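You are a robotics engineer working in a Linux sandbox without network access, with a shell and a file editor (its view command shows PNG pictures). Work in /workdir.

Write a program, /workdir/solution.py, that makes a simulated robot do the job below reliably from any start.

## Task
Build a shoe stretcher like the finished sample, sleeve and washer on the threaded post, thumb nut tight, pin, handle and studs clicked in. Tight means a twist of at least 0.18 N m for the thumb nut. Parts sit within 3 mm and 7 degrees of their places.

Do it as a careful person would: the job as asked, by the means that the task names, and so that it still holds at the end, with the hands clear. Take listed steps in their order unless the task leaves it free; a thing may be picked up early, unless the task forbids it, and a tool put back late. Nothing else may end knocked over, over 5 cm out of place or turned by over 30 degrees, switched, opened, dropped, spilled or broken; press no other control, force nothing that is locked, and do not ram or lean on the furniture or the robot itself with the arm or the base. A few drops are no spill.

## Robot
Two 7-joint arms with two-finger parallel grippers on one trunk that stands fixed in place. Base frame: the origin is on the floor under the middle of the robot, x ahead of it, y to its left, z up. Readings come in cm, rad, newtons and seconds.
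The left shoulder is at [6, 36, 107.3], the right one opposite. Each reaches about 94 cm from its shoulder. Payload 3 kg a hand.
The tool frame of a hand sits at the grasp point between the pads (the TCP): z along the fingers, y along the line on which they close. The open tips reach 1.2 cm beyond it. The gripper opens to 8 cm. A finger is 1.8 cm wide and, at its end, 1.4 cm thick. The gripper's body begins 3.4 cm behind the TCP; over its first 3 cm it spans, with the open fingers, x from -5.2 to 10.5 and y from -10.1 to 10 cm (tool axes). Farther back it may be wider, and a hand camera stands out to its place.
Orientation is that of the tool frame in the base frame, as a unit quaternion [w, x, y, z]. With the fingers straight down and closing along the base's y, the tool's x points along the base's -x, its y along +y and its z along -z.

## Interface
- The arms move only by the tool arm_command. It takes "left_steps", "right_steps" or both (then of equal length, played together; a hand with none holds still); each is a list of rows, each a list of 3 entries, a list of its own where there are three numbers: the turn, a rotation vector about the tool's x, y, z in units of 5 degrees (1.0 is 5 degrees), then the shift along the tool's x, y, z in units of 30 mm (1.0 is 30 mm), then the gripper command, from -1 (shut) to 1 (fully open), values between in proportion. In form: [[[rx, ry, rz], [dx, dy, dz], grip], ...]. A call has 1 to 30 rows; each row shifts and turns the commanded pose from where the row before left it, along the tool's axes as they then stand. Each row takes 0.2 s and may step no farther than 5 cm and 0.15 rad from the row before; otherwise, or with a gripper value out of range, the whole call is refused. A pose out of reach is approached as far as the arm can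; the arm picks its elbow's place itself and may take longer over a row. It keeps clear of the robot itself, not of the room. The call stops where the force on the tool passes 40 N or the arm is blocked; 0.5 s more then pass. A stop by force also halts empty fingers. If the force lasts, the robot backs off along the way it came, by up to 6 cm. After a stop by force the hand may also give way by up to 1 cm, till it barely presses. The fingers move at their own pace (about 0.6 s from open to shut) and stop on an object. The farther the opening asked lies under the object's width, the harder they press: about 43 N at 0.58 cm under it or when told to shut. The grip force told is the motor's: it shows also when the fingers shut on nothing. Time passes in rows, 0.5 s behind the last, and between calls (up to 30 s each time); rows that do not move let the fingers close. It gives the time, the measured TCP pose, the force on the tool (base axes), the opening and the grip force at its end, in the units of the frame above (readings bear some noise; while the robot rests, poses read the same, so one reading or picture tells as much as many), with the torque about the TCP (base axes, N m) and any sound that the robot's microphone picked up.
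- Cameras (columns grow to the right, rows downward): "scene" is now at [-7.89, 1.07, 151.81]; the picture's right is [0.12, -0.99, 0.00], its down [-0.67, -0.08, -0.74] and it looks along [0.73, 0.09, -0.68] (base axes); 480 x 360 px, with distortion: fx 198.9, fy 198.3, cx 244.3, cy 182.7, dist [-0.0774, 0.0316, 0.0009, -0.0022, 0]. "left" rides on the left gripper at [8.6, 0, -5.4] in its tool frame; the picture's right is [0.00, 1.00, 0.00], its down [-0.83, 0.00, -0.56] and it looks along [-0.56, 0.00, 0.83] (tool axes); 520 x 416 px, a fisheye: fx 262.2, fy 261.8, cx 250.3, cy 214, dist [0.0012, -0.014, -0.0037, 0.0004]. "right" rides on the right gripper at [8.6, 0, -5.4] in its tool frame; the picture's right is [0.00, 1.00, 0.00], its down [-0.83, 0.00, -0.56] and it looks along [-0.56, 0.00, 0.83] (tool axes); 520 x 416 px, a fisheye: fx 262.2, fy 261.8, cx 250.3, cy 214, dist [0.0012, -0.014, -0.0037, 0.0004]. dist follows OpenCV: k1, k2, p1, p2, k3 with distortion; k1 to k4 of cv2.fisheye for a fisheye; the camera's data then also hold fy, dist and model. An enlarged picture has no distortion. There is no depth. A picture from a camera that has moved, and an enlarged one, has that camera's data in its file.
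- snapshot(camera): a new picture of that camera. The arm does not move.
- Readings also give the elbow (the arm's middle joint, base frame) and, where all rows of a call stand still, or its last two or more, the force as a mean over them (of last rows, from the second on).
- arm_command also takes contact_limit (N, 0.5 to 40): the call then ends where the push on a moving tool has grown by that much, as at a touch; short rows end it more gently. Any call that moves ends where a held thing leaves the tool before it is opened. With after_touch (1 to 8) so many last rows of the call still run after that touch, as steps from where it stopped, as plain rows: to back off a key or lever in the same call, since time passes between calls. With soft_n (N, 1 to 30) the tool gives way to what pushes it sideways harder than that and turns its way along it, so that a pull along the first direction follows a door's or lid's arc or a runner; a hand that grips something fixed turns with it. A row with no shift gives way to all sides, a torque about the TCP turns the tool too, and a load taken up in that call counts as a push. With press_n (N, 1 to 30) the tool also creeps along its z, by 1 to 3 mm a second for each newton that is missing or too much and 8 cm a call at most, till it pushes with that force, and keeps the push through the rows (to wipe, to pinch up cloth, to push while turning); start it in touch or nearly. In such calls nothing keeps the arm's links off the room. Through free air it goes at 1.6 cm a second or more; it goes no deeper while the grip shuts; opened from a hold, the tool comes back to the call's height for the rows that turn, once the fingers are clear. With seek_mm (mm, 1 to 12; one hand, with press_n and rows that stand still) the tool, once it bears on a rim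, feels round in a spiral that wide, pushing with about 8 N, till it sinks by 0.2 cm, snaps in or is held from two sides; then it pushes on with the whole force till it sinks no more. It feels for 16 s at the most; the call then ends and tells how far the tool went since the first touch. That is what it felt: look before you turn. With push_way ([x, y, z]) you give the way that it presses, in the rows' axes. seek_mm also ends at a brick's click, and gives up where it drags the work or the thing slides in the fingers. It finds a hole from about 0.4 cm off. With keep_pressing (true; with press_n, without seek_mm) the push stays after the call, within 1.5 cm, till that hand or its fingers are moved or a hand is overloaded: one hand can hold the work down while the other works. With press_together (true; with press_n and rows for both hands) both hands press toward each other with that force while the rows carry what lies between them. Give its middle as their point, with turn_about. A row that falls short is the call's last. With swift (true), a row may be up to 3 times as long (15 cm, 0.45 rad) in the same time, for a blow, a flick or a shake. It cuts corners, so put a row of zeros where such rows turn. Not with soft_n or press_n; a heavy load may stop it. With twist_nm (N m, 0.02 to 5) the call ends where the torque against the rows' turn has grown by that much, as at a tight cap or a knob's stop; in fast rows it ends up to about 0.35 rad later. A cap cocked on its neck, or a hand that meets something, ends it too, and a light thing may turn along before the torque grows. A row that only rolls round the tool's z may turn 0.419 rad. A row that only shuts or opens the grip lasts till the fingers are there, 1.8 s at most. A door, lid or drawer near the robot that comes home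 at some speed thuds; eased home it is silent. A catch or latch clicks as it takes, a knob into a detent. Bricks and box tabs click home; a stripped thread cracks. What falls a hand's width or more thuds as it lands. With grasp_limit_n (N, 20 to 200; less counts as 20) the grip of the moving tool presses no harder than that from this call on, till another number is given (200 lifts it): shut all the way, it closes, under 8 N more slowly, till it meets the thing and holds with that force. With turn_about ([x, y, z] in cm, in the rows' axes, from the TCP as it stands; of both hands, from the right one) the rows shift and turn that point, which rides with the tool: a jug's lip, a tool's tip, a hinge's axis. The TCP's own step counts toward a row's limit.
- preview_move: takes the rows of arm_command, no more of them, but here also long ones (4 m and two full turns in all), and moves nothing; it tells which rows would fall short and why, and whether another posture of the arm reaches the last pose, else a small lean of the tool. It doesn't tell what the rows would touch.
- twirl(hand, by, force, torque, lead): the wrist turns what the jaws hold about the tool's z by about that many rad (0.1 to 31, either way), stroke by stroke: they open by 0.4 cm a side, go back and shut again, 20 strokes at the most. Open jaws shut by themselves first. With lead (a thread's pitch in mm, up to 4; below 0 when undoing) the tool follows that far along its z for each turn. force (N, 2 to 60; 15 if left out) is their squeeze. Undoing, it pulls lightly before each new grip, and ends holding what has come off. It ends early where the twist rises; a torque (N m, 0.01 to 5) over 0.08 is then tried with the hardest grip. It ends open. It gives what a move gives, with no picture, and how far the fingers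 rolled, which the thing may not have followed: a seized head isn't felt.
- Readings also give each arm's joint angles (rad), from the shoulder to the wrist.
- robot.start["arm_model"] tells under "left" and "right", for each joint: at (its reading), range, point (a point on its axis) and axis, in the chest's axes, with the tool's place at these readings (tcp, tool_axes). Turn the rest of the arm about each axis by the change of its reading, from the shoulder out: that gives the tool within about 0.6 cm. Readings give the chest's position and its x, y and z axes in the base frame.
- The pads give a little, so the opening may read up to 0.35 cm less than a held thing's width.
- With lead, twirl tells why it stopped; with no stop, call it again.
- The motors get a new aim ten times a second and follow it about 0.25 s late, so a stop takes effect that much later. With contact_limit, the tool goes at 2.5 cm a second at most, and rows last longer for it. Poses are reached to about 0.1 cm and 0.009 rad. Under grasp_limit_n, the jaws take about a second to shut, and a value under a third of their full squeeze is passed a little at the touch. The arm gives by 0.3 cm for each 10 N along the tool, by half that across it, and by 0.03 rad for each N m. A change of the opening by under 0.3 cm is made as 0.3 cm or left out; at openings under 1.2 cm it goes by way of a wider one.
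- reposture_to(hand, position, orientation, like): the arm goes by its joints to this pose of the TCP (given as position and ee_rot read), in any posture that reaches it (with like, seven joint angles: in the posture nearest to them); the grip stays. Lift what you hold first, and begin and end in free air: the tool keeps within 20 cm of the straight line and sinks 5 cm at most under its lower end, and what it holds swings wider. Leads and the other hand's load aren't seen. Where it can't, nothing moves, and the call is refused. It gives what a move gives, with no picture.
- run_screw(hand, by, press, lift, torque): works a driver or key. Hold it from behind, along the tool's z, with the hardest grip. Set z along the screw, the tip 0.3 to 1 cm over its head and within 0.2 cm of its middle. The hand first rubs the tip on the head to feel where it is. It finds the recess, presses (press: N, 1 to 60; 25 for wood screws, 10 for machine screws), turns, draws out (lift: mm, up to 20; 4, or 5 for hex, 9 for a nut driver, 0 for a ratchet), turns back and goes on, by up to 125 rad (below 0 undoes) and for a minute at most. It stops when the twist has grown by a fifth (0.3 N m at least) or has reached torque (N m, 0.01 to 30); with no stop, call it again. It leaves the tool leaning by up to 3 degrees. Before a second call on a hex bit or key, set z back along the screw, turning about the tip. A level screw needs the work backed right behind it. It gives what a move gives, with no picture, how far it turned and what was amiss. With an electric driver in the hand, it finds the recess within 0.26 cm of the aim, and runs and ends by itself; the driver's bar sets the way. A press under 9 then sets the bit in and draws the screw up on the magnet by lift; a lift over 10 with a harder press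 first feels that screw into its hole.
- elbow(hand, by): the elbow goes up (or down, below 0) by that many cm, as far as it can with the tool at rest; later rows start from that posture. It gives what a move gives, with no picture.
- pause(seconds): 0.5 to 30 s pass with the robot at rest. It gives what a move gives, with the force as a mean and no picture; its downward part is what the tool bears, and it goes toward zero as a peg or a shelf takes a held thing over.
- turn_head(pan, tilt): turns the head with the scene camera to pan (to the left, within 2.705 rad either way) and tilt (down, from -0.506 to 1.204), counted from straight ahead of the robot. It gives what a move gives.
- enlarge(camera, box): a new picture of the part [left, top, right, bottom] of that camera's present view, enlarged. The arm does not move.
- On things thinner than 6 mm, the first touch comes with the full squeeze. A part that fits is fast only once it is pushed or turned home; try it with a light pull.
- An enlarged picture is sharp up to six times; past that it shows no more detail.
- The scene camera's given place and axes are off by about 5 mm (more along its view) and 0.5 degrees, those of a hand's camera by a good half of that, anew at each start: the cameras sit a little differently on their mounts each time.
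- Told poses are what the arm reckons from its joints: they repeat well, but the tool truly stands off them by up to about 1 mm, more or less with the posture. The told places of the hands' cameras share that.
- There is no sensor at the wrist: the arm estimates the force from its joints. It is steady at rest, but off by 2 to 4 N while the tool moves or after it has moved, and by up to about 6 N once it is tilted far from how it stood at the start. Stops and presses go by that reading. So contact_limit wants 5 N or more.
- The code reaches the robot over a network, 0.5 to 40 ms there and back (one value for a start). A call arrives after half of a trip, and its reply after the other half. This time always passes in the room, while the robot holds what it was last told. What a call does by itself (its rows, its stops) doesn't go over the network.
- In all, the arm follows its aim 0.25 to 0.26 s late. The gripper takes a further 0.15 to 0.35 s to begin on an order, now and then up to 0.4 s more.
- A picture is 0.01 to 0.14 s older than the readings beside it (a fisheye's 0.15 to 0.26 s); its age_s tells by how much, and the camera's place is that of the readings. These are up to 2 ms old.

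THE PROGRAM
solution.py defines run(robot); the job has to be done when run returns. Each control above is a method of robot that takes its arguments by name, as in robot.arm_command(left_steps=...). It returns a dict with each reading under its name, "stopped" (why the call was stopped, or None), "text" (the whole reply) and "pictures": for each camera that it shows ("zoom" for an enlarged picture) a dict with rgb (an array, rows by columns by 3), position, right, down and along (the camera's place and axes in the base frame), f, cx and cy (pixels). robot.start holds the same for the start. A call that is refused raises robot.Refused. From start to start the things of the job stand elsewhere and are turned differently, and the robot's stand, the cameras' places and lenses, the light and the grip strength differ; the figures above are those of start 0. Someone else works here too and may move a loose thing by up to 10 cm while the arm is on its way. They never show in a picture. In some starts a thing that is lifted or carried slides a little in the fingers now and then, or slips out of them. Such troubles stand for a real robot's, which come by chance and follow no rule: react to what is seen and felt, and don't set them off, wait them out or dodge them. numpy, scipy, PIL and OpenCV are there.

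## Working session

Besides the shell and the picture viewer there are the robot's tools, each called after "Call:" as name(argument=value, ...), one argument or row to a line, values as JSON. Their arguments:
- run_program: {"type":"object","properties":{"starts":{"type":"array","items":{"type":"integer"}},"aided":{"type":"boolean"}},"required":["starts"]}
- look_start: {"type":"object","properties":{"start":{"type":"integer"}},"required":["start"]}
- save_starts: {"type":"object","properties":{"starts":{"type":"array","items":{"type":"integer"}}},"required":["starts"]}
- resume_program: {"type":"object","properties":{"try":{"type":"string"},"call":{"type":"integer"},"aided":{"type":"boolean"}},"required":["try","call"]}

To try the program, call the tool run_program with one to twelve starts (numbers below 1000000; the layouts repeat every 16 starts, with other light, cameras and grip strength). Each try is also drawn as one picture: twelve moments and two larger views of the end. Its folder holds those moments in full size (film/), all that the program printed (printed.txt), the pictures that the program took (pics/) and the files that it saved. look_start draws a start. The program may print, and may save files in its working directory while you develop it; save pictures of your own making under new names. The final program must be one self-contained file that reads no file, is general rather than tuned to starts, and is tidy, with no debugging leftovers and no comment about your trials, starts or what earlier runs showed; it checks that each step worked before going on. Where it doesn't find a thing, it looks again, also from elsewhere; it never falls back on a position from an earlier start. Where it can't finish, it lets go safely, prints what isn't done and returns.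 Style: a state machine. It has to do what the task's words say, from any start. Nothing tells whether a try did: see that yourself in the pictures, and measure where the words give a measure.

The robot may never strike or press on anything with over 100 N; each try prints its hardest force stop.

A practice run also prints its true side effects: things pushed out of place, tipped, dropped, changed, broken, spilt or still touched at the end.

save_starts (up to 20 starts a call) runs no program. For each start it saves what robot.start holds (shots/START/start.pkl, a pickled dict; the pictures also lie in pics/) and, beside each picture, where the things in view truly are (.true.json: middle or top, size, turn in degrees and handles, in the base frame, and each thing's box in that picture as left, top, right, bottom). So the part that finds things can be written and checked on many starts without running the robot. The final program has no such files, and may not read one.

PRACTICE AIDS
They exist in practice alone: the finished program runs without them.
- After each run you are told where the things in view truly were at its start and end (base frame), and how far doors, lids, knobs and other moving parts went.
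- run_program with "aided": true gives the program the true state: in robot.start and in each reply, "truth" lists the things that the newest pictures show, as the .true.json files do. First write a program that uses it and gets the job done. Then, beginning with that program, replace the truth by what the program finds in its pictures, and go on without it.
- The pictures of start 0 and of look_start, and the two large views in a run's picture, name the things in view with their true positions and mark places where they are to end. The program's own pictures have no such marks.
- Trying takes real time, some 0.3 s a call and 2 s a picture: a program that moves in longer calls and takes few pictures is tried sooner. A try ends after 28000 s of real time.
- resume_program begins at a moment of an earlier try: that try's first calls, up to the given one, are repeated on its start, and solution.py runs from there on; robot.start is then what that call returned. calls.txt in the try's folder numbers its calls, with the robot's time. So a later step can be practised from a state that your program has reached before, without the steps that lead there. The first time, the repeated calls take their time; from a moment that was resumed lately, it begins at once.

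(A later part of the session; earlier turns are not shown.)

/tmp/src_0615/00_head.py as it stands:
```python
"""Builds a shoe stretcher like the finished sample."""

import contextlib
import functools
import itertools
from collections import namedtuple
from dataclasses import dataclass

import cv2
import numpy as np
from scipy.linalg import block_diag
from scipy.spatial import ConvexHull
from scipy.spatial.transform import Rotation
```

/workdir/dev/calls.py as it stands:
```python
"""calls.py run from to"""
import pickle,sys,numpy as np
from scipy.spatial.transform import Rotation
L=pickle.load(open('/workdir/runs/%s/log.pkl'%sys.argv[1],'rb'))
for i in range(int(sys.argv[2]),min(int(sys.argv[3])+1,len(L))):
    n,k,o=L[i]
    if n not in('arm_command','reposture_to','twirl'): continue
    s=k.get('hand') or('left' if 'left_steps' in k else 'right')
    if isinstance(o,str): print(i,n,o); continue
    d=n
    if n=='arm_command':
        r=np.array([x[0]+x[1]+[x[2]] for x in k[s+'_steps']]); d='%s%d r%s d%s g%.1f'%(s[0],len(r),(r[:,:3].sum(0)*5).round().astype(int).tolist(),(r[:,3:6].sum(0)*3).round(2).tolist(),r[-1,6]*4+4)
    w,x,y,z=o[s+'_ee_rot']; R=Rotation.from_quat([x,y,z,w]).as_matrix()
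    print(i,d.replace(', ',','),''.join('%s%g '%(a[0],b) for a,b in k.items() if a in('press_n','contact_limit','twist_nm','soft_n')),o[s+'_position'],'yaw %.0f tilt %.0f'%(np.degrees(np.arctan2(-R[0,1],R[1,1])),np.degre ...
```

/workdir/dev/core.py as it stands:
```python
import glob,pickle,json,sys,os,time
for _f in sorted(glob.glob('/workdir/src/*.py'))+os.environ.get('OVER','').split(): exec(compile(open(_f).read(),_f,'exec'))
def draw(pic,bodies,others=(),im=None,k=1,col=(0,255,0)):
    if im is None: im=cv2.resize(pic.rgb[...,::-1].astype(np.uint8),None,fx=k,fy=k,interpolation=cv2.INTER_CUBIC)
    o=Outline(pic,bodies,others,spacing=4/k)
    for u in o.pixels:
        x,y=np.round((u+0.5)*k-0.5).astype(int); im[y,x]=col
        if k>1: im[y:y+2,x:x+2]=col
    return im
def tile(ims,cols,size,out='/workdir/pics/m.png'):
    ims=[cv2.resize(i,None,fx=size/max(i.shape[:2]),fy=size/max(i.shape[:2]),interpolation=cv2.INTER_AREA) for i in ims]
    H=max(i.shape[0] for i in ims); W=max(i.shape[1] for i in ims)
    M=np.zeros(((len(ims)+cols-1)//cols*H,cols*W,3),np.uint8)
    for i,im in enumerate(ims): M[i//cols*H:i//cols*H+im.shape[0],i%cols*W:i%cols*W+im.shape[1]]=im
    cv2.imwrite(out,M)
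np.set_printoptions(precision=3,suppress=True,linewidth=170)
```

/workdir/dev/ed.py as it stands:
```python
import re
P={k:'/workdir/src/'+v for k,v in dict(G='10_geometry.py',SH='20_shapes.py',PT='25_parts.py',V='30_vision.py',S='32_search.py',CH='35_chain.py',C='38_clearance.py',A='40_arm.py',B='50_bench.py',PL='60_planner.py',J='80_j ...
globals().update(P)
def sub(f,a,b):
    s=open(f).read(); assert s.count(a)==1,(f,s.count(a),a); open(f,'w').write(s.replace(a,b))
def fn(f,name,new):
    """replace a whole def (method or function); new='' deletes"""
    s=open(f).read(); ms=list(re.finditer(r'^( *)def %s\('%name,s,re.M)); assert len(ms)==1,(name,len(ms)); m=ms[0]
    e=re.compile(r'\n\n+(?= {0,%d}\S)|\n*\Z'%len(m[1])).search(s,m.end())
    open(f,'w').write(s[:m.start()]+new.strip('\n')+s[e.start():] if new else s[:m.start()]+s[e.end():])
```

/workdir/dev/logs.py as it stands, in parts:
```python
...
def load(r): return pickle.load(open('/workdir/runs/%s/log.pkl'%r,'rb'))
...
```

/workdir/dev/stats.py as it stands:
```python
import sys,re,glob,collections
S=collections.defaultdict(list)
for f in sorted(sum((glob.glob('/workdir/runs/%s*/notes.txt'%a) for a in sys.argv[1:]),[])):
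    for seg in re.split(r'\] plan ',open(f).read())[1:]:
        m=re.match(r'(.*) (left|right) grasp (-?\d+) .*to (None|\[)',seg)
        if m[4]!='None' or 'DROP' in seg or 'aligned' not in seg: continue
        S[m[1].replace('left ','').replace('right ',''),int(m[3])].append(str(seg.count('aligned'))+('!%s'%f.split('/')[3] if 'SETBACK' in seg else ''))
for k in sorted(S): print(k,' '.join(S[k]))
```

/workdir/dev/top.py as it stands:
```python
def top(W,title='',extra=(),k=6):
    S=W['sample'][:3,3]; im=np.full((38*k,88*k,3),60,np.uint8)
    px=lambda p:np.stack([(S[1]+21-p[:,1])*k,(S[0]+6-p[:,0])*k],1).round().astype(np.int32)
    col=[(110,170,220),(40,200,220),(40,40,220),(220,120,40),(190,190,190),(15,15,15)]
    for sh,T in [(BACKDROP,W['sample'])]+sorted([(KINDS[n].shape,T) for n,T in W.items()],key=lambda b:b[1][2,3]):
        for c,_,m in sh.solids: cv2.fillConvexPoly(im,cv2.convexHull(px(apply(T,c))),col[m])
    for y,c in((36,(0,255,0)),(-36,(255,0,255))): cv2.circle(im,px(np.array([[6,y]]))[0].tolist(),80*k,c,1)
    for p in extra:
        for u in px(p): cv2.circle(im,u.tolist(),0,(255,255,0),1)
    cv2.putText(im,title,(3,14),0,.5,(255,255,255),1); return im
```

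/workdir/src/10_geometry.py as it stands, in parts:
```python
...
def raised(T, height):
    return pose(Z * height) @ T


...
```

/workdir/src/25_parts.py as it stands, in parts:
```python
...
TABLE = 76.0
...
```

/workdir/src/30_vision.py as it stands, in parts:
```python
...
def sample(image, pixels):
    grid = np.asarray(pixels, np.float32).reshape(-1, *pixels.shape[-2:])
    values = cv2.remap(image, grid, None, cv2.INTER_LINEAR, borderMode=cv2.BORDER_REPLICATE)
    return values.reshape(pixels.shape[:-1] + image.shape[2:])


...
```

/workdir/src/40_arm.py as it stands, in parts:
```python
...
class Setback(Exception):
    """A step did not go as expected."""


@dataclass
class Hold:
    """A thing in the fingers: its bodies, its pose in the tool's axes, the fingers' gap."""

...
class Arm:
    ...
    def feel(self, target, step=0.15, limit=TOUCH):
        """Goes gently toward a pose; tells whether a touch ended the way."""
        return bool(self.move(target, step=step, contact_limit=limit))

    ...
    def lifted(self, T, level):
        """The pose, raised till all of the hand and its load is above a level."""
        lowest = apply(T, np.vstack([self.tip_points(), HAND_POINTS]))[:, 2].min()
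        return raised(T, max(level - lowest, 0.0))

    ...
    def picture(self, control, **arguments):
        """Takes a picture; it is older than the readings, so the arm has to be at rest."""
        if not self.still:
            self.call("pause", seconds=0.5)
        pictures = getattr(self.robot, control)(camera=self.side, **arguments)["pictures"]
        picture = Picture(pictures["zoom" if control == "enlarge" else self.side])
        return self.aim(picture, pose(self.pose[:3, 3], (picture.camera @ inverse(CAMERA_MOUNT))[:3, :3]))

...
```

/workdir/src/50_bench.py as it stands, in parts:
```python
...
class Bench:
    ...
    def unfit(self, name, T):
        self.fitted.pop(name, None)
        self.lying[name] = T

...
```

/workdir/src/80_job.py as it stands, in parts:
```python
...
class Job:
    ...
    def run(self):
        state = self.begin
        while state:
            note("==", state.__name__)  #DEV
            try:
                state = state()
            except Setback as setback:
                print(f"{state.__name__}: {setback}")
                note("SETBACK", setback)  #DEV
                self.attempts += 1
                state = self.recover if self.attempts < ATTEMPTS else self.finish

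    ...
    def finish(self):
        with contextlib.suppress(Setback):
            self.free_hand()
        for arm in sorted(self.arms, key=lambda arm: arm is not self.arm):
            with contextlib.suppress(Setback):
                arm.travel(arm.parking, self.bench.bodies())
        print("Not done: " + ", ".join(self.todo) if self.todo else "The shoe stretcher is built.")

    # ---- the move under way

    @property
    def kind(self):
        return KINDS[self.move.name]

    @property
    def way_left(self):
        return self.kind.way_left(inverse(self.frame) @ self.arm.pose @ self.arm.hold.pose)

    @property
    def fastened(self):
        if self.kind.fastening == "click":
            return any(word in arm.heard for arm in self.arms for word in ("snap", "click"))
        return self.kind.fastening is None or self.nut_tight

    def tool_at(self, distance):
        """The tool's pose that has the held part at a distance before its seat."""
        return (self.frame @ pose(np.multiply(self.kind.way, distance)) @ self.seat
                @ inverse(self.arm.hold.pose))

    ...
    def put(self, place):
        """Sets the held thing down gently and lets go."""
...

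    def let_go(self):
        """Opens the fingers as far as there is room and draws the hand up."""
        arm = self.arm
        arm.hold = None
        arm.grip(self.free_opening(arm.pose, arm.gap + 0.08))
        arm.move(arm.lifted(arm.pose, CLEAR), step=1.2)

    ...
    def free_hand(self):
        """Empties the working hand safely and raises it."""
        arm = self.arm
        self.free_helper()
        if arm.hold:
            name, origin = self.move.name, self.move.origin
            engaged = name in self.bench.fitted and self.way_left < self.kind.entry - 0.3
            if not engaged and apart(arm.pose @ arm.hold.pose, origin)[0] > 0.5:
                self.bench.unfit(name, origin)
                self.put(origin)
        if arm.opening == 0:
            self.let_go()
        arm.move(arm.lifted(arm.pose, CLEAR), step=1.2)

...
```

Call:
run_program(
  starts=[145,148,149,150,151,153,154,155],
)

```text
start 145: the program ran to its end; ended at 934 s after 604 calls; force stops 0; side effects: none; picture: runs/035_start145/film.png
truly, at the start (base frame, cm): stretcher frame middle [71.3, -7.8, 78.4], turned -6.0 degrees; spreader sleeve middle [63.2, 5.6, 77.3], turned 151.0 degrees; left toe half middle [69.7, 13.2, 77.4], turned 7.0 degrees; right toe half middle [78.1, 16.5, 77.4], turned -11.0 degrees; bridge plate middle [68.1, -34.7, 77.4], turned -99.0 degrees; washer middle [62.6, -23.4, 79.0], turned -88.0 degrees; stretcher heel middle [78.2, -45.6, 78.0], turned -160.0 degrees; thumb nut middle [68.1, -45.7, 76.7], turned -159.0 degrees; lock pin middle [62.2, -10.2, 78.0], turned -88.0 degrees; stretcher handle middle [78.6, -21.5, 76.7], turned 5.0 degrees; pressure stud middle [61.9, -0.7, 78.4], turned -88.0 degrees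; pressure stud middle [62.0, -5.4, 78.4], turned -88.0 degrees; rest block middle [68.1, -34.7, 76.6], turned -99.0 degrees; peg block middle [62.3, -12.2, 77.4], turned -88.0 degrees; finished sample stretcher middle [86.0, 5.0, 78.8], turned 0.0 degrees; sample sign middle [87.0, -17.5, 77.7], turned -90.0 degrees
truly, at the end (base frame, cm): stretcher frame middle [71.4, -7.3, 78.4], turned -2.0 degrees; spreader sleeve middle [71.6, -0.3, 77.6], turned 36.0 degrees; left toe half middle [69.8, 3.8, 77.7], turned -1.0 degrees; right toe half middle [73.5, 3.7, 77.7], turned 0.0 degrees; bridge plate middle [71.6, -0.4, 79.3], turned -2.0 degrees; washer middle [71.5, -0.3, 79.6], turned -19.0 degrees; stretcher heel middle [71.2, -12.9, 78.0], turned -2.0 degrees; thumb nut middle [71.6, -0.3, 80.4], turned 128.0 degrees; lock pin middle [71.2, -12.8, 79.3], turned -94.0 degrees; stretcher handle middle [71.0, -17.9, 79.1], turned 178.0 degrees; pressure stud middle [70.0, 3.9, 79.2], turned 0.0 degrees; pressure stud middle [73.4, 3.8, 79.2], turned -91.0 degrees
truly, parts that move: stapler arm turns from 0 (shut) to 9 (open) degrees: -0 at the start, -0 to -0 on the way, -0 at the end
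present: the part left the fingers
fetch: the fingers met something above the left toe
The shoe stretcher is built.
[604 934s] real 1387 s, cpu 94 s, 399 MB

start 148: the program ran to its end; ended at 929 s after 557 calls; force stops 0; side effects: none; picture: runs/035_start148/film.png
truly, at the start (base frame, cm): stretcher frame middle [69.7, -12.4, 78.4], turned 4.0 degrees; spreader sleeve middle [68.6, 11.3, 77.3], turned 90.0 degrees; left toe half middle [61.7, 20.3, 77.4], turned -15.0 degrees; right toe half middle [70.8, 19.8, 77.4], turned 7.0 degrees; bridge plate middle [56.4, -26.5, 77.4], turned -109.0 degrees; washer middle [59.8, -15.7, 79.0], turned -81.0 degrees; stretcher heel middle [63.8, -45.0, 78.0], turned -35.0 degrees; thumb nut middle [64.0, -30.1, 76.7], turned -176.0 degrees; lock pin middle [57.7, -2.7, 78.0], turned -81.0 degrees; stretcher handle middle [74.0, -15.6, 76.7], turned 85.0 degrees; pressure stud middle [56.2, 6.7, 78.4], turned -81.0 degrees; pressure stud middle [57.0, 2.1, 78.4], turned -81.0 degrees; rest block middle [56.4, -26.5, 76.6], turned -109.0 degrees; peg block middle [58.0, -4.6, 77.4], turned -81.0 degrees; finished sample stretcher middle [81.0, 10.0, 78.8], turned 0.0 degrees; sample sign middle [82.0, -12.5, 77.7], turned -90.0 degrees
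truly, at the end (base frame, cm): stretcher frame middle [65.0, -4.1, 78.4], turned 9.0 degrees; spreader sleeve middle [63.8, 2.8, 77.6], turned 63.0 degrees; left toe half middle [61.4, 6.5, 77.7], turned 10.0 degrees; right toe half middle [65.0, 7.0, 77.7], turned 9.0 degrees; bridge plate middle [63.9, 2.7, 79.3], turned -171.0 degrees; washer middle [63.9, 2.7, 79.6], turned -20.0 degrees; stretcher heel middle [65.9, -9.6, 78.0], turned 9.0 degrees; thumb nut middle [63.8, 2.7, 80.4], turned 116.0 degrees; lock pin middle [65.9, -9.6, 79.3], turned -112.0 degrees; stretcher handle middle [66.7, -14.6, 79.1], turned -172.0 degrees; pressure stud middle [61.5, 6.6, 79.2], turned 129.0 degrees; pressure stud middle [64.8, 7.1, 79.2], turned -80.0 degrees
truly, parts that move: stapler arm turns from 0 (shut) to 9 (open) degrees: -0 at the start, -0 to -0 on the way, -0 at the end
present: the part left the fingers
The shoe stretcher is built.
[557 929s] real 1377 s, cpu 106 s, 371 MB

start 149: the program ran to its end; ended at 776 s after 498 calls; force stops 0; side effects: none; picture: runs/035_start149/film.png
truly, at the start (base frame, cm): stretcher frame middle [44.6, 9.3, 78.4], turned -3.0 degrees; spreader sleeve middle [53.8, 22.5, 77.3], turned -74.0 degrees; left toe half middle [41.9, 33.8, 77.4], turned -19.0 degrees; right toe half middle [52.6, 32.1, 77.4], turned -13.0 degrees; bridge plate middle [36.9, -10.4, 77.4], turned -105.0 degrees; washer middle [36.1, -3.5, 79.0], turned -94.0 degrees; stretcher heel middle [41.5, -28.0, 78.0], turned 22.0 degrees; thumb nut middle [43.0, -17.5, 76.7], turned 50.0 degrees; lock pin middle [37.1, 9.7, 78.0], turned -94.0 degrees; stretcher handle middle [50.6, -11.5, 76.7], turned 1.0 degrees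; pressure stud middle [37.8, 19.1, 78.4], turned -94.0 degrees; pressure stud middle [37.4, 14.4, 78.4], turned -94.0 degrees; rest block middle [36.9, -10.4, 76.6], turned -105.0 degrees; shoe box lid middle [75.1, -14.9, 99.8], turned -90.0 degrees; empty size 38 shoe box middle [75.1, -14.9, 98.3], turned -90.0 degrees; shoe box lid middle [75.2, -14.7, 90.9], turned -91.0 degrees
truly, at the end (base frame, cm): stretcher frame middle [44.6, 9.6, 78.4], turned -1.0 degrees; spreader sleeve middle [44.7, 16.7, 77.6], turned -54.0 degrees; left toe half middle [42.9, 20.7, 77.7], turned -1.0 degrees; right toe half middle [46.6, 20.6, 77.7], turned -1.0 degrees; bridge plate middle [44.7, 16.5, 79.3], turned -1.0 degrees; washer middle [44.7, 16.5, 79.6], turned -151.0 degrees; stretcher heel middle [44.5, 4.0, 78.0], turned -3.0 degrees; thumb nut middle [44.7, 16.6, 80.4], turned -141.0 degrees; lock pin middle [44.5, 4.1, 79.3], turned -33.0 degrees; stretcher handle middle [44.4, -1.0, 79.1], turned 178.0 degrees; pressure stud middle [43.1, 20.8, 79.2], turned -30.0 degrees; pressure stud middle [46.4, 20.7, 79.2], turned -90.0 degrees; leather pump box lid middle [75.0, -55.1, 82.9], turned -93.0 degrees
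truly, parts that move: stapler arm turns from 0 (shut) to 9 (open) degrees: -0 at the start, -0 to -0 on the way, -0 at the end
The shoe stretcher is built.
[498 776s] real 1152 s, cpu 74 s, 389 MB

start 150: the program ran to its end; ended at 935 s after 552 calls; force stops 0; side effects: none; picture: runs/035_start150/film.png
truly, at the start (base frame, cm): stretcher frame middle [82.7, -3.7, 78.4], turned -3.0 degrees; spreader sleeve middle [78.0, 13.9, 77.3], turned -128.0 degrees; left toe half middle [71.1, 27.3, 77.4], turned -5.0 degrees; right toe half middle [80.8, 26.8, 77.4], turned 10.0 degrees; bridge plate middle [74.3, -12.4, 77.4], turned -71.0 degrees; washer middle [67.4, -9.6, 79.0], turned -88.0 degrees; stretcher heel middle [76.5, -22.5, 78.0], turned -126.0 degrees; thumb nut middle [82.3, -32.4, 76.7], turned -44.0 degrees; lock pin middle [66.9, 3.6, 78.0], turned -88.0 degrees; stretcher handle middle [78.8, -4.7, 76.7], turned -90.0 degrees; pressure stud middle [66.5, 13.1, 78.4], turned -88.0 degrees; pressure stud middle [66.7, 8.4, 78.4], turned -88.0 degrees; rest block middle [74.3, -12.4, 76.6], turned -71.0 degrees; peg block middle [67.0, 1.6, 77.4], turned -88.0 degrees
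truly, at the end (base frame, cm): stretcher frame middle [72.5, 17.6, 78.4], turned 7.0 degrees; spreader sleeve middle [71.7, 24.4, 77.6], turned -122.0 degrees; left toe half middle [69.4, 28.3, 77.7], turned 7.0 degrees; right toe half middle [73.0, 28.7, 77.7], turned 7.0 degrees; bridge plate middle [71.7, 24.4, 79.3], turned 7.0 degrees; washer middle [71.7, 24.4, 79.6], turned -113.0 degrees; stretcher heel middle [73.1, 12.1, 78.0], turned 7.0 degrees; thumb nut middle [71.7, 24.5, 80.4], turned -95.0 degrees; lock pin middle [73.1, 12.1, 79.3], turned -84.0 degrees; stretcher handle middle [73.7, 7.0, 79.1], turned -176.0 degrees; pressure stud middle [69.5, 28.5, 79.2], turned -53.0 degrees; pressure stud middle [72.9, 28.8, 79.2], turned -82.0 degrees
truly, parts that move: stapler arm turns from 0 (shut) to 9 (open) degrees: -0 at the start, -0 to -0 on the way, -0 at the end
The shoe stretcher is built.
[552 935s] real 1415 s, cpu 107 s, 378 MB

start 151: the program ran to its end; ended at 783 s after 481 calls; force stops 1, the hardest at 40 N; side effects: none; picture: runs/035_start151/film.png
truly, at the start (base frame, cm): stretcher frame middle [76.9, 3.0, 78.4], turned -4.0 degrees; spreader sleeve middle [70.4, 0.8, 77.3], turned -152.0 degrees; left toe half middle [62.9, 22.4, 77.4], turned -12.0 degrees; right toe half middle [75.9, 24.7, 77.4], turned -4.0 degrees; bridge plate middle [69.7, -15.0, 77.4], turned -72.0 degrees; washer middle [63.2, -13.2, 79.0], turned -90.0 degrees; stretcher heel middle [72.2, -25.8, 78.0], turned -42.0 degrees; thumb nut middle [71.3, -34.7, 76.7], turned -31.0 degrees; lock pin middle [63.2, 0.0, 78.0], turned -90.0 degrees; stretcher handle middle [68.7, -8.0, 76.7], turned 92.0 degrees; pressure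 stud middle [63.2, 9.5, 78.4], turned -90.0 degrees; pressure stud middle [63.2, 4.8, 78.4], turned -90.0 degrees; rest block middle [69.7, -15.0, 76.6], turned -72.0 degrees; finished sample stretcher middle [86.0, 15.0, 78.8], turned 0.0 degrees; peg block middle [63.2, -2.0, 77.4], turned -90.0 degrees; shoe box lid middle [100.1, -24.9, 99.8], turned -90.0 degrees
truly, at the end (base frame, cm): stretcher frame middle [77.0, 3.5, 78.4], turned -6.0 degrees; spreader sleeve middle [77.7, 10.4, 77.6], turned -125.0 degrees; left toe half middle [76.2, 14.7, 77.7], turned -5.0 degrees; right toe half middle [80.0, 14.3, 77.7], turned -6.0 degrees; bridge plate middle [77.6, 10.4, 79.3], turned -6.0 degrees; washer middle [77.7, 10.4, 79.6], turned -126.0 degrees; stretcher heel middle [76.5, -2.0, 78.0], turned -5.0 degrees; thumb nut middle [77.7, 10.4, 80.4], turned 123.0 degrees; lock pin middle [76.5, -2.0, 79.3], turned -97.0 degrees; stretcher handle middle [76.0, -7.1, 79.1], turned -6.0 degrees; pressure stud middle [76.4, 14.8, 79.2], turned 115.0 degrees; pressure stud middle [79.8, 14.4, 79.2], turned -95.0 degrees
truly, parts that move: stapler arm turns from 0 (shut) to 9 (open) degrees: -0 at the start, -0 to -0 on the way, -0 at the end
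The shoe stretcher is built.
[481 783s] real 1147 s, cpu 70 s, 390 MB

start 153: the program ran to its end; ended at 941 s after 585 calls; force stops 0; side effects: none; picture: runs/035_start153/film.png
truly, at the start (base frame, cm): stretcher frame middle [78.8, -5.3, 78.4], turned 0.0 degrees; spreader sleeve middle [85.8, -9.0, 77.3], turned 84.0 degrees; left toe half middle [70.1, 26.5, 77.4], turned 9.0 degrees; right toe half middle [82.6, 19.1, 77.4], turned 7.0 degrees; bridge plate middle [69.4, -16.0, 77.4], turned -98.0 degrees; washer middle [67.6, -7.2, 79.0], turned -85.0 degrees; stretcher heel middle [75.9, -25.7, 78.0], turned 103.0 degrees; thumb nut middle [81.9, -34.7, 76.7], turned 65.0 degrees; lock pin middle [66.5, 6.0, 78.0], turned -85.0 degrees; stretcher handle middle [69.6, -10.6, 77.4], turned -93.0 degrees; pressure stud middle [65.7, 15.5, 78.4], turned -85.0 degrees; pressure stud middle [66.1, 10.8, 78.4], turned -85.0 degrees; rest block middle [69.3, -16.0, 76.6], turned -98.0 degrees; peg block middle [66.7, 4.0, 77.4], turned -85.0 degrees; shoe box lid middle [105.1, -24.9, 99.8], turned -90.0 degrees
truly, at the end (base frame, cm): stretcher frame middle [74.8, -4.6, 78.4], turned 8.0 degrees; spreader sleeve middle [73.9, 2.3, 77.6], turned 164.0 degrees; left toe half middle [71.5, 6.1, 77.7], turned 8.0 degrees; right toe half middle [75.1, 6.5, 77.7], turned 9.0 degrees; bridge plate middle [73.9, 2.2, 79.3], turned -172.0 degrees; washer middle [73.8, 2.2, 79.6], turned -165.0 degrees; stretcher heel middle [75.5, -10.1, 78.0], turned 8.0 degrees; thumb nut middle [73.8, 2.3, 80.4], turned -8.0 degrees; lock pin middle [75.5, -10.1, 79.3], turned -113.0 degrees; stretcher handle middle [76.2, -15.2, 79.1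], turned -173.0 degrees; pressure stud middle [71.6, 6.2, 79.2], turned -51.0 degrees; pressure stud middle [74.9, 6.6, 79.2], turned -81.0 degrees
truly, parts that move: stapler arm turns from 0 (shut) to 9 (open) degrees: -0 at the start, -0 to -0 on the way, -0 at the end
present: the part left the fingers
The shoe stretcher is built.
[585 941s] real 1397 s, cpu 112 s, 391 MB

start 154: the program ran to its end; ended at 921 s after 580 calls; force stops 0; side effects: none; picture: runs/035_start154/film.png
truly, at the start (base frame, cm): stretcher frame middle [55.9, -8.9, 78.4], turned 6.0 degrees; spreader sleeve middle [62.9, 3.7, 77.3], turned 64.0 degrees; left toe half middle [47.5, 9.8, 77.4], turned -8.0 degrees; right toe half middle [60.1, 14.8, 77.4], turned 3.0 degrees; bridge plate middle [48.5, -34.0, 77.4], turned -68.0 degrees; washer middle [47.3, -22.7, 79.0], turned -89.0 degrees; stretcher heel middle [58.4, -34.9, 78.0], turned 171.0 degrees; thumb nut middle [65.4, -51.9, 76.7], turned 131.0 degrees; lock pin middle [47.1, -9.5, 78.0], turned -89.0 degrees; stretcher handle middle [47.1, -16.0, 79.5], turned -89.0 degrees; pressure stud middle [46.9, 0.0, 78.4], turned -89.0 degrees; pressure stud middle [47.0, -4.7, 78.4], turned -89.0 degrees; rest block middle [48.5, -34.0, 76.6], turned -68.0 degrees; peg block middle [47.1, -11.5, 77.4], turned -89.0 degrees; shoe box lid middle [85.1, -34.9, 99.8], turned -90.0 degrees; empty size 38 shoe box middle [85.1, -34.9, 98.3], turned -90.0 degrees
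truly, at the end (base frame, cm): stretcher frame middle [55.9, -8.2, 78.4], turned 7.0 degrees; spreader sleeve middle [55.0, -1.2, 77.6], turned 27.0 degrees; left toe half middle [52.7, 2.5, 77.7], turned 7.0 degrees; right toe half middle [56.3, 3.0, 77.7], turned 8.0 degrees; bridge plate middle [55.0, -1.3, 79.3], turned -173.0 degrees; washer middle [55.0, -1.3, 79.6], turned -84.0 degrees; stretcher heel middle [56.6, -13.7, 78.0], turned 6.0 degrees; thumb nut middle [55.0, -1.3, 80.4], turned 48.0 degrees; lock pin middle [56.5, -13.7, 79.3], turned -117.0 degrees; stretcher handle middle [57.2, -18.7, 79.1], turned 6.0 degrees; pressure stud middle [52.9, 2.6, 79.2], turned -173.0 degrees; pressure stud middle [56.2, 3.0, 79.2], turned -85.0 degrees; rest block middle [48.5, -34.0, 76.6], turned -68.0 degrees
truly, parts that move: stapler arm turns from 0 (shut) to 9 (open) degrees: -0 at the start, -0 to -0 on the way, -0 at the end
present: the part left the fingers
fetch: the fingers did not close on the nut
The shoe stretcher is built.
[580 921s] real 1388 s, cpu 93 s, 404 MB

start 155: the program ran to its end; ended at 806 s after 526 calls; force stops 0; side effects: none; picture: runs/035_start155/film.png
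truly, at the start (base frame, cm): stretcher frame middle [62.3, 6.1, 78.4], turned 1.0 degrees; spreader sleeve middle [56.4, 26.3, 77.3], turned -34.0 degrees; left toe half middle [46.8, 31.8, 77.4], turned 3.0 degrees; right toe half middle [62.9, 33.6, 77.4], turned 8.0 degrees; bridge plate middle [47.5, -15.0, 77.4], turned -120.0 degrees; washer middle [46.3, -2.0, 79.0], turned -88.0 degrees; stretcher heel middle [53.9, -25.7, 78.0], turned -18.0 degrees; thumb nut middle [54.7, -3.1, 76.7], turned -37.0 degrees; lock pin middle [45.9, 11.2, 78.0], turned -88.0 degrees; stretcher handle middle [56.9, -13.6, 76.7], turned -24.0 degrees; pressure stud middle [45.6, 20.7, 78.4], turned -88.0 degrees; pressure stud middle [45.7, 16.0, 78.4], turned -88.0 degrees; finished sample stretcher middle [71.0, 25.0, 78.8], turned 0.0 degrees; shoe box lid middle [85.1, -14.9, 99.8], turned -90.0 degrees; peg block middle [45.9, 9.2, 77.4], turned -88.0 degrees; empty size 38 shoe box middle [85.1, -14.9, 98.3], turned -90.0 degrees
truly, at the end (base frame, cm): stretcher frame middle [53.7, 6.7, 78.4], turned 2.0 degrees; spreader sleeve middle [53.6, 13.7, 77.6], turned -32.0 degrees; left toe half middle [51.6, 17.6, 77.7], turned 2.0 degrees; right toe half middle [55.2, 17.7, 77.7], turned 2.0 degrees; bridge plate middle [53.5, 13.6, 79.3], turned -178.0 degrees; washer middle [53.5, 13.5, 79.6], turned -126.0 degrees; stretcher heel middle [53.9, 1.2, 78.0], turned 2.0 degrees; thumb nut middle [53.5, 13.6, 80.4], turned -137.0 degrees; lock pin middle [53.9, 1.2, 79.3], turned -88.0 degrees; stretcher handle middle [54.1, -3.9, 79.1], turned -179.0 degrees; pressure stud middle [51.7, 17.7, 79.2], turned -58.0 degrees; pressure stud middle [55.0, 17.8, 79.2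], turned -118.0 degrees
truly, parts that move: stapler arm turns from 0 (shut) to 9 (open) degrees: -0 at the start, -0 to -0 on the way, -0 at the end
fetch: the nut is not where it was expected
The shoe stretcher is built.
[526 806s] real 1269 s, cpu 101 s, 412 MB
```

```bash
cd /workdir; python3 dev/stats.py 035 | cut -c1-220; grep -n -B4 -A4 -i "force" runs/035_start151/notes.txt | cut -c1-200 | head -30; grep -h "twist" runs/035_start15[01]/notes.txt | cut -c1-60; grep -c "way out" runs/035*/notes.txt
```

```text
('bridge', 0) 1 1
('bridge', 1) 1 1 1
('bridge', 6) 1
('bridge', 8) 1
('bridge', 11) 1
('handle', 0) 1 1 1 1 1 1 1 1
('handle', 8) 1 1 1 1 1 1 1 1
('nut', 0) 1 1 2 3
('nut', 1) 1
('nut', 4) 1
('nut', 6) 1
('nut', 9) 1
('pin', 0) 1 1 1 1 1 1 1
('pin', 1) 2
('sleeve', 0) 1 1 1 1 1
('sleeve', 1) 1
('sleeve', 4) 1
('sleeve', 14) 1
('stud', 0) 1 1 2 1 1 1 1 1 1 1 1 1
('stud', 1) 1 1 1 1
('toe', 0) 1 1 1 1 1 1 1
('toe', 1) 1
('toe', 14) 1 1 1 1 1 1
('toe', 15) 1 1
('washer', 0) 1 1 2 1 1
('washer', 1) 1
('washer', 4) 1
('washer', 6) 2
195-[346 588s] == press
196-[347 590s]   > heard: snap
197-[347 590s]   pressed 16 -0.02 [ 0.5 -0.5  8.7]
198-[348 591s] == release
199:[349 592s]   > stopped in row 1 (right hand): the force on the tool passed its limit at 40 N (the readings are from after the stop)
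200-[351 594s] == check
201-[353 596s]   frame sup 0.91 seen 0.33 [77.51 10.03 76.  ] moved [-0.13  0.02 -0.01] [-0.   0.2  0.9]
202-[353 596s]   see pin sup 1.00 seen 0.65 [76.46 -2.41 80.03] moved [-0.02  0.01 -0.01] [-0.2 -0.3  0. ]
203-[353 596s] CHECK pin left -0.01 askew 0.3 True
[307 466s]   twist 0.00 nut left 0.38 frame [71.62 24.27 75.
[314 523s]   twist 0.00 nut left 0.18 frame [71.67 24.27 75.
[321 581s]   twist 0.00 nut left 0.00 frame [71.66 24.25 75.
[322 596s]   > fingers rolled: 0.96 | strokes: 2 | stopped: 
[328 602s]   twist 0.35 nut left -0.00 frame [71.69 24.25 75
[329 615s]   > fingers rolled: 0.14 | strokes: 2 | stopped: 
[335 621s]   twist 0.35 nut left -0.00 frame [71.68 24.26 75
[336 633s]   > fingers rolled: 0.035 | strokes: 2 | stopped:
[342 638s]   twist 0.35 nut left -0.00 frame [71.7  24.24 75
[249 347s]   twist 0.00 nut left 0.31 frame [77.56  9.79 75.
[259 409s]   twist 0.00 nut left 0.11 frame [77.59  9.81 75.
[260 470s]   > fingers rolled: 11.764 | strokes: 7 | stopped
[268 477s]   twist 0.35 nut left -0.00 frame [77.56  9.81 75
[269 489s]   > fingers rolled: 0.017 | strokes: 2 | stopped:
[275 495s]   twist 0.35 nut left -0.00 frame [77.6   9.83 75
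[276 506s]   > fingers rolled: 0.017 | strokes: 2 | stopped:
[285 514s]   twist 0.35 nut left -0.00 frame [77.62  9.82 75
runs/035_start145/notes.txt:0
runs/035_start148/notes.txt:0
runs/035_start149/notes.txt:0
runs/035_start150/notes.txt:0
runs/035_start151/notes.txt:0
runs/035_start153/notes.txt:0
runs/035_start154/notes.txt:0
runs/035_start155/notes.txt:0
```

```bash
cd /workdir && python3 dev/calls.py 035_start151 343 351 | cut -c1-170; python3 - <<'EOF'
import pickle
L=pickle.load(open('/workdir/runs/035_start151/log.pkl','rb'))
for i in (347,349): print(i,[l for l in L[i][2]['text'].splitlines() if not l.startswith(('left_','right_','chest','head '))])
print([l for l in L[276][2]['text'].splitlines() if not l.startswith(('left_','right_','chest','head '))])
EOF
```

```text
343 r1 r[0,0,0] d[0.01,0.05,-0.03] g0.0 c8  [76.5, -2.42, 84.37] yaw 54 tilt 1 F [0.0, -0.4, 0.2] gap 1.55 
344 r1 r[0,0,0] d[-0.01,0.05,0.01] g0.0 c8  [76.4, -2.28, 84.39] yaw 54 tilt 1 F [0.6, -1.3, 1.0] gap 1.55 
345 r1 r[0,0,0] d[0.05,-0.11,0.03] g0.0 c8  [76.48, -2.41, 84.27] yaw 54 tilt 1 F [-0.6, 0.0, 0.7] gap 1.55 
346 r19 r[0,0,0] d[-0.04,-0.02,2.81] g0.0 c8  [76.49, -2.39, 82.27] yaw 54 tilt 1 F [0.7, 0.7, 2.0] gap 1.55 stopped in row 17 (right 
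347 r8 r[0,0,0] d[0.0,0.0,0.0] g0.0 p16  [76.59, -2.41, 81.29] yaw 54 tilt 1 F [0.5, -0.5, 8.7] gap 1.55 
348 r1 r[0,0,0] d[0.0,0.0,-0.26] g0.0  [76.52, -2.37, 81.31] yaw 54 tilt 1 F [1.1, -2.6, 4.3] gap 1.55 
349 r1 r[0,0,0] d[0.0,0.0,0.0] g3.0  [76.43, -2.43, 81.28] yaw 54 tilt 1 F [-0.5, -1.0, 0.6] gap 2.58 stopped in row 1 (right h
350 r1 r[0,0,0] d[0.0,0.0,0.0] g3.0  [76.42, -2.43, 81.28] yaw 54 tilt 1 F [-0.3, -0.8, 0.2] gap 2.98 
351 r3 r[0,0,0] d[0.03,0.02,-2.73] g3.0  [76.44, -2.42, 83.99] yaw 54 tilt 1 F [0.9, -0.9, -2.8] gap 2.98 
347 ['time: 590.5', "right joints allow a turn about the tool's z of: [2.618, -3.316]", 'heard: snap']
349 ['time: 592.3', "right joints allow a turn about the tool's z of: [2.618, -3.316]", 'stops so far: 1, the hardest at 40 N', 'stopped in row 1 (right hand): the force on the tool passed its limit at 40 N (the readings are from after the stop); the commanded pose is now the measured one']
['time: 506.5', 'fingers rolled: 0.017', 'strokes: 2', 'stopped: the twist at the wrist rose to the torque asked for']
```

```bash
cd /workdir && python3 build.py final && python3 - <<'EOF'
import ast,re,collections
s=open('/workdir/solution.py').read(); t=ast.parse(s)
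words=collections.Counter(re.findall(r'[A-Za-z_]\w*',s))
names=[n.name for n in ast.walk(t) if isinstance(n,(ast.FunctionDef,ast.ClassDef))]+[x.id for n in t.body if isinstance(n,ast.Assign) for g in n.targets for x in ast.walk(g) if isinstance(x,ast.Name)]
print('unused',[n for n in names if words[n]<2])
loads={n.attr for n in ast.walk(t) if isinstance(n,ast.Attribute) and isinstance(n.ctx,ast.Load)}
print('methods never read',[f.name for c in t.body if isinstance(c,ast.ClassDef) for f in c.body if isinstance(f,ast.FunctionDef) and f.name not in loads and not f.name.startswith('__')])
print('attrs never read',{n.attr for n in ast.walk(t) if isinstance(n,ast.Attribute) and isinstance(n.ctx,ast.Store)}-loads)
for f in ast.walk(t):
    if isinstance(f,ast.FunctionDef):
        st={n.id for n in ast.walk(f) if isinstance(n,ast.Name) and isinstance(n.ctx,ast.Store)}|{a.arg for a in f.args.args}
        ld={n.id for n in ast.walk(f) if isinstance(n,ast.Name) and isinstance(n.ctx,ast.Load)}
        if st-ld-{'_','self'}: print('local',f.name,st-ld-{'_','self'})
L=s.splitlines(); print(len(L),'lines; longest',max(map(len,L)),'; >110:',sum(len(l)>110 for l in L))
print([l for l in L if re.search(r'DEV|note\(|show\(|open\(|truth|pickle|start \d|run 0|TODO',l)])
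print('triple blanks',len(re.findall(r'\n\n\n\n',s)))
print(*[l.strip()[:130] for l in L if l.strip().startswith('#') and '-----' not in l],sep='\n')
EOF
sed -n 1,30p solution.py; cat src/20_shapes.py | sed -n 75,164p
```

```text
2505 lines
unused []
methods never read ['torque']
attrs never read set()
2505 lines; longest 117 ; >110: 11
[]
triple blanks 2
# The frame's own axes: the origin on the table under the post, y toward the toe.
# The tool's pose in a part's axes, the width between the pads, how much the grasp
# is disliked, and whether the fingertips have to feel for what the part lies on.
# The parts in the order in which they go on the frame.
# How one hand may hold the rail while the other turns the nut, and the room that that one sweeps.
# Where things are kept while they wait: on what, and at which pose in its axes.
# What stands in line with the sample and behind it, in its axes: its sign, the
# stacks of shoe boxes, and the things on the desk. Then the corners of the table before it.
# The room that the work takes on the table, in the frame's axes, and points all over it.
# In the tool's axes: the gripper's body, its plug, the camera, the wrist.
# One thing taken and put: to a pose on the table, or with no goal to its seat.
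# Where to try next, along the tool's x and y, when a part lands on a rim.
# ---- states
# ---- the move under way
# ---- looking
# ---- handling
# ---- the nut
"""Builds a shoe stretcher like the finished sample."""

import contextlib
import functools
import itertools
import re
from collections import deque, namedtuple
from dataclasses import dataclass, replace

import cv2
import numpy as np
from scipy.linalg import block_diag
from scipy.spatial import ConvexHull
from scipy.spatial.transform import Rotation


# ---------------------------------------------------------------- geometry

X, Y, Z = np.eye(3)
SAME = np.eye(4)
DOWN = np.diag([-1.0, 1.0, -1.0, 1.0])


def unit(v):
    return v / (np.linalg.norm(v, axis=-1, keepdims=True) + 1e-12)


def pose(p=(0, 0, 0), R=None):
    T = np.eye(4)
    T[:3, 3] = p


# The frame's own axes: the origin on the table under the post, y toward the toe.
PLATE_TOP, RAIL_TOP, POST_TOP, DOWEL_TOP = 0.3, 1.8, 4.83, 3.73
DOWEL_X, STUD_X, STUD_Y = 1.9, 1.7, 4.2
WASHER_RIM, WASHER_BORE = 0.9, 0.35
PIN_Y, HANDLE_Y, RAIL_TIP_Y = -12.5, -17.6, -18.9


def frame_shape():
    sheet = (PLATE_TOP - 0.04, PLATE_TOP - 0.01)
    solids = [box((-2.49, 2.49), (-2.99, 4.98), sheet),
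              box((-1.1, 1.1), (-8.47, -2.99), sheet),
              box((-0.69, 0.69), (-3.98, -2.62), (sheet[1], 1.26)),
              np.vstack([box((-0.69, 0.69), (-18.44, -2.62), (1.26, RAIL_TOP)),
                         box((-0.4, 0.4), (RAIL_TIP_Y,), (1.4, 1.66))]),
              box((-1.08, 1.08), (-9.94, -9.51), (0.96, 2.18)),
              lathe([(0.29, sheet[1]), (0.29, POST_TOP - 0.16), (0.205, POST_TOP)], sides=16)]
    for side in (-1, 1):
        for x, y, top in ((DOWEL_X, 0, DOWEL_TOP), (STUD_X, STUD_Y, 1.21)):
            solids.append(lathe([(0.3, sheet[1]), (0.3, top - 0.22), (0.183, top)], side * x, y, 16))
    return Shape([(corners, STEEL) for corners in solids],
                 [(circle(0.373, RAIL_TOP, 0, y), Z) for y in (PIN_Y, HANDLE_Y)])


def bores(radius, height, places):
    """The rims at both ends of upright holes."""
    return [(circle(radius, z, x, y), normal) for x, y in places for z, normal in ((height, Z), (0, -Z))]


def ring_shape(radius, height, bore, material):
    return Shape([(lathe([(radius, 0), (radius, height)]), material)], bores(bore, height, [(0, 0)]))


def toe_shape(side):
    sections = []
    for y, outer in zip((-1.8, -0.3, 0.6, 1.5, 2.4, 3.4, 4.4, 5.4, 6.0, 7.3, 8.6, 9.98),
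                        (2.99, 3.0, 3.23, 3.42, 3.53, 3.47, 3.27, 3.01, 2.77, 2.1, 1.37, 0.62)):
        inner = np.interp(y, (-1.8, 9.98), (0.93, 0.12))
        top = np.interp(y, (6.0, 9.98), (2.8, 0.84))
        sections.append([(side * (inner + (outer - inner) * out), y, top * up) for out, up in (
            (0, 0), (0, 1), (1.008, 0), (1.0, 0.42), (0.951, 0.7), (0.77, 1))])
    sections = np.array(sections)
    return Shape([(piece.reshape(-1, 3), WOOD) for piece in (sections[:2], sections[1:])],
                 bores(0.351, 2.8, [(side * DOWEL_X, 0), (side * STUD_X, STUD_Y)]))


def heel_shape():
    corners = [(side * half * narrowing, y, z) for side in (-1, 1)
               for y, half in ((-2.5, 1.23), (-2, 1.71), (-1.3, 2.08), (-0.4, 2.295), (2.5, 2.3))
               for z, narrowing in ((0, 1), (2.0, 1), (3.03, 0.963), (4.0, 0.752))]
    mouths = [(np.array([(-0.776, y, 1.2), (0.776, y, 1.2), (0.776, y, 1.89), (-0.776, y, 1.89)]),
               Y * np.sign(y)) for y in (-2.5, 2.5)]
    return Shape([(np.array(corners), WOOD)], [(circle(0.358, 4.0), Z)] + mouths)


def shank(top, length):
    return lathe([(0.29, top), (0.29, top - length + 0.19), (0.175, top - length)], sides=16)


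def handle_shape():
    bar = lathe([(0.6, -3.2), (0.802, -2.89), (0.802, 2.89), (0.6, 3.2)])[:, [2, 0, 1]]
    return Shape([(bar, WOOD), (lathe([(0.396, -2.39), (0.396, 0)], sides=16), STEEL),
                  (lathe([(0.646, -3.0), (0.646, -2.6), (0.396, -2.39)], sides=16), STEEL),
                  (shank(-3.0, 1.2), STEEL)])


SHAPES = {
    "frame": frame_shape(),
    "sleeve": ring_shape(0.704, 2.7, 0.344, BRASS),
    "left toe": toe_shape(-1),
    "right toe": toe_shape(1),
    "bridge": Shape([(box((-2.69, 2.69), (-0.89, 0.89), (0, 0.35)), BLUE)],
                    bores(0.382, 0.35, [(-DOWEL_X, 0), (0, 0), (DOWEL_X, 0)])),
    "washer": ring_shape(WASHER_RIM, 0.25, WASHER_BORE, STEEL),
    "nut": Shape([(lathe([(1.4, 0.5), (1.4, 1.4)], sides=12), BRASS),
                  (lathe([(0.7, 0), (0.7, 0.5)]), BRASS)], bores(0.328, 1.4, [(0, 0)])),
    "heel": heel_shape(),
    "pin": Shape([(lathe([(0.845, 0), (0.845, 1.03), (0.805, 1.14), (0.7, 1.2)]), BLACK),
                  (shank(0, 2.8), STEEL)]),
    "handle": handle_shape(),
    "stud": Shape([(lathe([(0.897, 0), (0.897, 0.7), (0.66, 1.055), (0.36, 1.185)]), RED),
                   (shank(0, 0.9), RED)]),
    "peg block": Shape([(box((-13.45, 13.45), (-1.79, 1.79), (0, 2.2)), WOOD),
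                        (box((10.55, 11.75), (-1.79, 1.79), (2.2, 2.9)), WOOD)],
                       [(circle(0.37, 2.2, x), Z) for x in (4.5, -2.0, -6.8, -11.5)]),
    "rest block": Shape([(box((-1.49, 1.49), (-1.99, 1.99), (0, 1.2)), WOOD)]),
}
```

```bash
cd /workdir && cat > /tmp/e.py <<'EOF'
exec(open('/workdir/dev/ed.py').read())
sub(A,'''    @property
    def torque(self):
        return np.array(self.readings[self.side + "_wrist_torque"])

    def call(self, control, **arguments):
        """Runs a control; tells why it stopped short, or None."""
        try:
            reply = getattr(self.robot, control)(**arguments)
        except self.robot.Refused as refusal:
            raise Setback(f"the robot refused a move: {refusal}") from refusal
''','''    def ask(self, control, **arguments):
        try:
            return getattr(self.robot, control)(**arguments)
        except self.robot.Refused as refusal:
            raise Setback(f"the robot refused {control}: {refusal}") from refusal

    def call(self, control, **arguments):
        """Runs a control; tells why it stopped short, or None."""
        reply = self.ask(control, **arguments)
''')
sub(A,'''getattr(self.robot, control)(camera=self.side, **arguments)["pictures"]''','''self.ask(control, camera=self.side, **arguments)["pictures"]''')
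sub(A,'''    """A step did not go as expected."""
''','''    """A step did not go as expected."""


# A computation that finds nothing to work on is a setback, too.
SETBACKS = (Setback, ValueError, LookupError, cv2.error)
''')
sub(J,'''            except Setback as setback:
''','''            except SETBACKS as setback:
                if not isinstance(setback, Setback): print(__import__("traceback").format_exc())  #DEV
''')
sub(J,'''        with contextlib.suppress(Setback):
            self.free_hand()
        for arm in sorted(self.arms, key=lambda arm: arm is not self.arm):
            with contextlib.suppress(Setback):
''','''        with contextlib.suppress(*SETBACKS):
            self.free_hand()
        for arm in sorted(self.arms, key=lambda arm: arm is not self.arm):
            with contextlib.suppress(*SETBACKS):
''')
H='/workdir/src/00_head.py'
sub(H,'''"""Builds a shoe stretcher like the finished sample."""''','''"""Builds a shoe stretcher like the finished sample.

Things are found by their colours in the hand cameras' pictures, and placed exactly by
fitting their known shapes to the edges seen. A planner picks the arm, the grasp and any
part that has to be laid aside first. The class Job, at the end, is the state machine:

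    begin > find_sample > survey > choose > fetch > present > insert or slide
          > press, push, or steady > tighten, as the part needs > release > check > choose

A step that fails leads to recover and a new survey; finish empties and parks the hands.
Lengths are in cm; poses are 4 x 4 matrices, in the base frame unless said otherwise.
"""''')
EOF
python3 /tmp/e.py; cat build.py; grep -n "class.*Exception\|raise\|2300" dev/hooks.py
```

```text
"""build.py final | dev [extra files]"""
import glob,sys,re
src=''.join(open(f).read() for f in sorted(glob.glob('/workdir/src/*.py')))
if sys.argv[1]=='final':
    src=''.join(l for l in src.splitlines(True) if '#DEV' not in l).rstrip()+'\n'
else:
    src+=''.join(open(f).read() for f in sys.argv[2:]+['/workdir/dev/hooks.py'])
compile(src,'solution.py','exec')
open('/workdir/solution.py','w').write(src); print(len(src.splitlines()),'lines')
# static check: undefined globals, unused definitions, unknown attributes
import symtable,builtins,ast,re as _re
_s=open('/workdir/solution.py').read(); _t=symtable.symtable(_s,'s','exec'); _g={x.get_name() for x in _t.get_symbols() if x.is_assigned() or x.is_imported()}|set(dir(builtins))
def _w(t):
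    for x in t.get_symbols():
        if x.is_global() and x.is_referenced() and x.get_name() not in _g: print('UNDEFINED',x.get_name(),'in',t.get_name())
    for c in t.get_children(): _w(c)
_w(_t)
import numpy,cv2,itertools,functools,contextlib,scipy.spatial,time,pickle,traceback
_A=ast.parse(_s); _d=set()
for n in ast.walk(_A):
    if isinstance(n,(ast.FunctionDef,ast.ClassDef)): _d.add(n.name)
    elif isinstance(n,ast.Attribute) and isinstance(n.ctx,ast.Store): _d.add(n.attr)
    elif isinstance(n,ast.Name) and isinstance(n.ctx,ast.Store): _d.add(n.id)
_k=set(_d)|set(' '.join(_re.findall(r'namedtuple\("\w+", "(.*?)"',_s)).split())|{'Refused','start','equations','simplices','neighbors'}
for o in(numpy,numpy.ndarray,numpy.linalg,numpy.random,numpy.add,cv2,itertools,functools,contextlib,scipy.spatial.transform.Rotation,dict,list,set,str,time,pickle,traceback,sys.stdout,_re): _k|=set(dir(o))
_u={n.attr for n in ast.walk(_A) if isinstance(n,ast.Attribute)}-_k-{'_replace'}
if _u: print('UNKNOWN ATTR',_u)
_u=[n for n in _d if len(_re.findall(r'\b%s\b'%n,_s))==1 and not n.startswith('_')]
if _u: print('unused',_u)
24:            if time.time()-_B>2300: raise RuntimeError('too long')
26:            except s.Refused as e: note('REFUSED',n,e); _LOG.append((n,k,str(e))); raise
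```

```bash
cd /workdir && cat > /tmp/e.py <<'EOF'
exec(open('/workdir/dev/ed.py').read())
sub(J,'''                self.bench.unfit(name, origin)
                self.put(origin)
''','''                self.bench.unfit(name, origin)
                self.put_back(origin)
''')
sub(J,'''    def let_go(self):''','''    def put_back(self, origin):
        """Sets the held thing down where it came from or, failing that, where it is."""
        try:
            self.put(origin)
        except Setback:
            if self.arm.hold:
                self.arm.feel(self.arm.lifted(raised(self.arm.pose, -40), TABLE), step=0.4)

    def let_go(self):''')
sub('/workdir/build.py',"""compile(src,""","""src=re.sub(r'\\n{4,}','\\n\\n\\n',src)
compile(src,""")
EOF
python3 /tmp/e.py; python3 build.py dev && python3 dev/replay.py 025_start25 | cut -c1-300 && python3 dev/mock.py -q 2; cp -r src dev/backup/src_1520
```

```text
2592 lines
025_start25 sample .92, sample .99, peg block .98, frame .92, right toe .00, left toe .99, heel .96, bridge .97, rest block .00, right stud .00, left stud .00, handle .81, nut .99, sleeve .97, pin .08, washer .93, ('plan', 'frame', 'right')
2  ok 285s cpu 19  site here 18.1
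```

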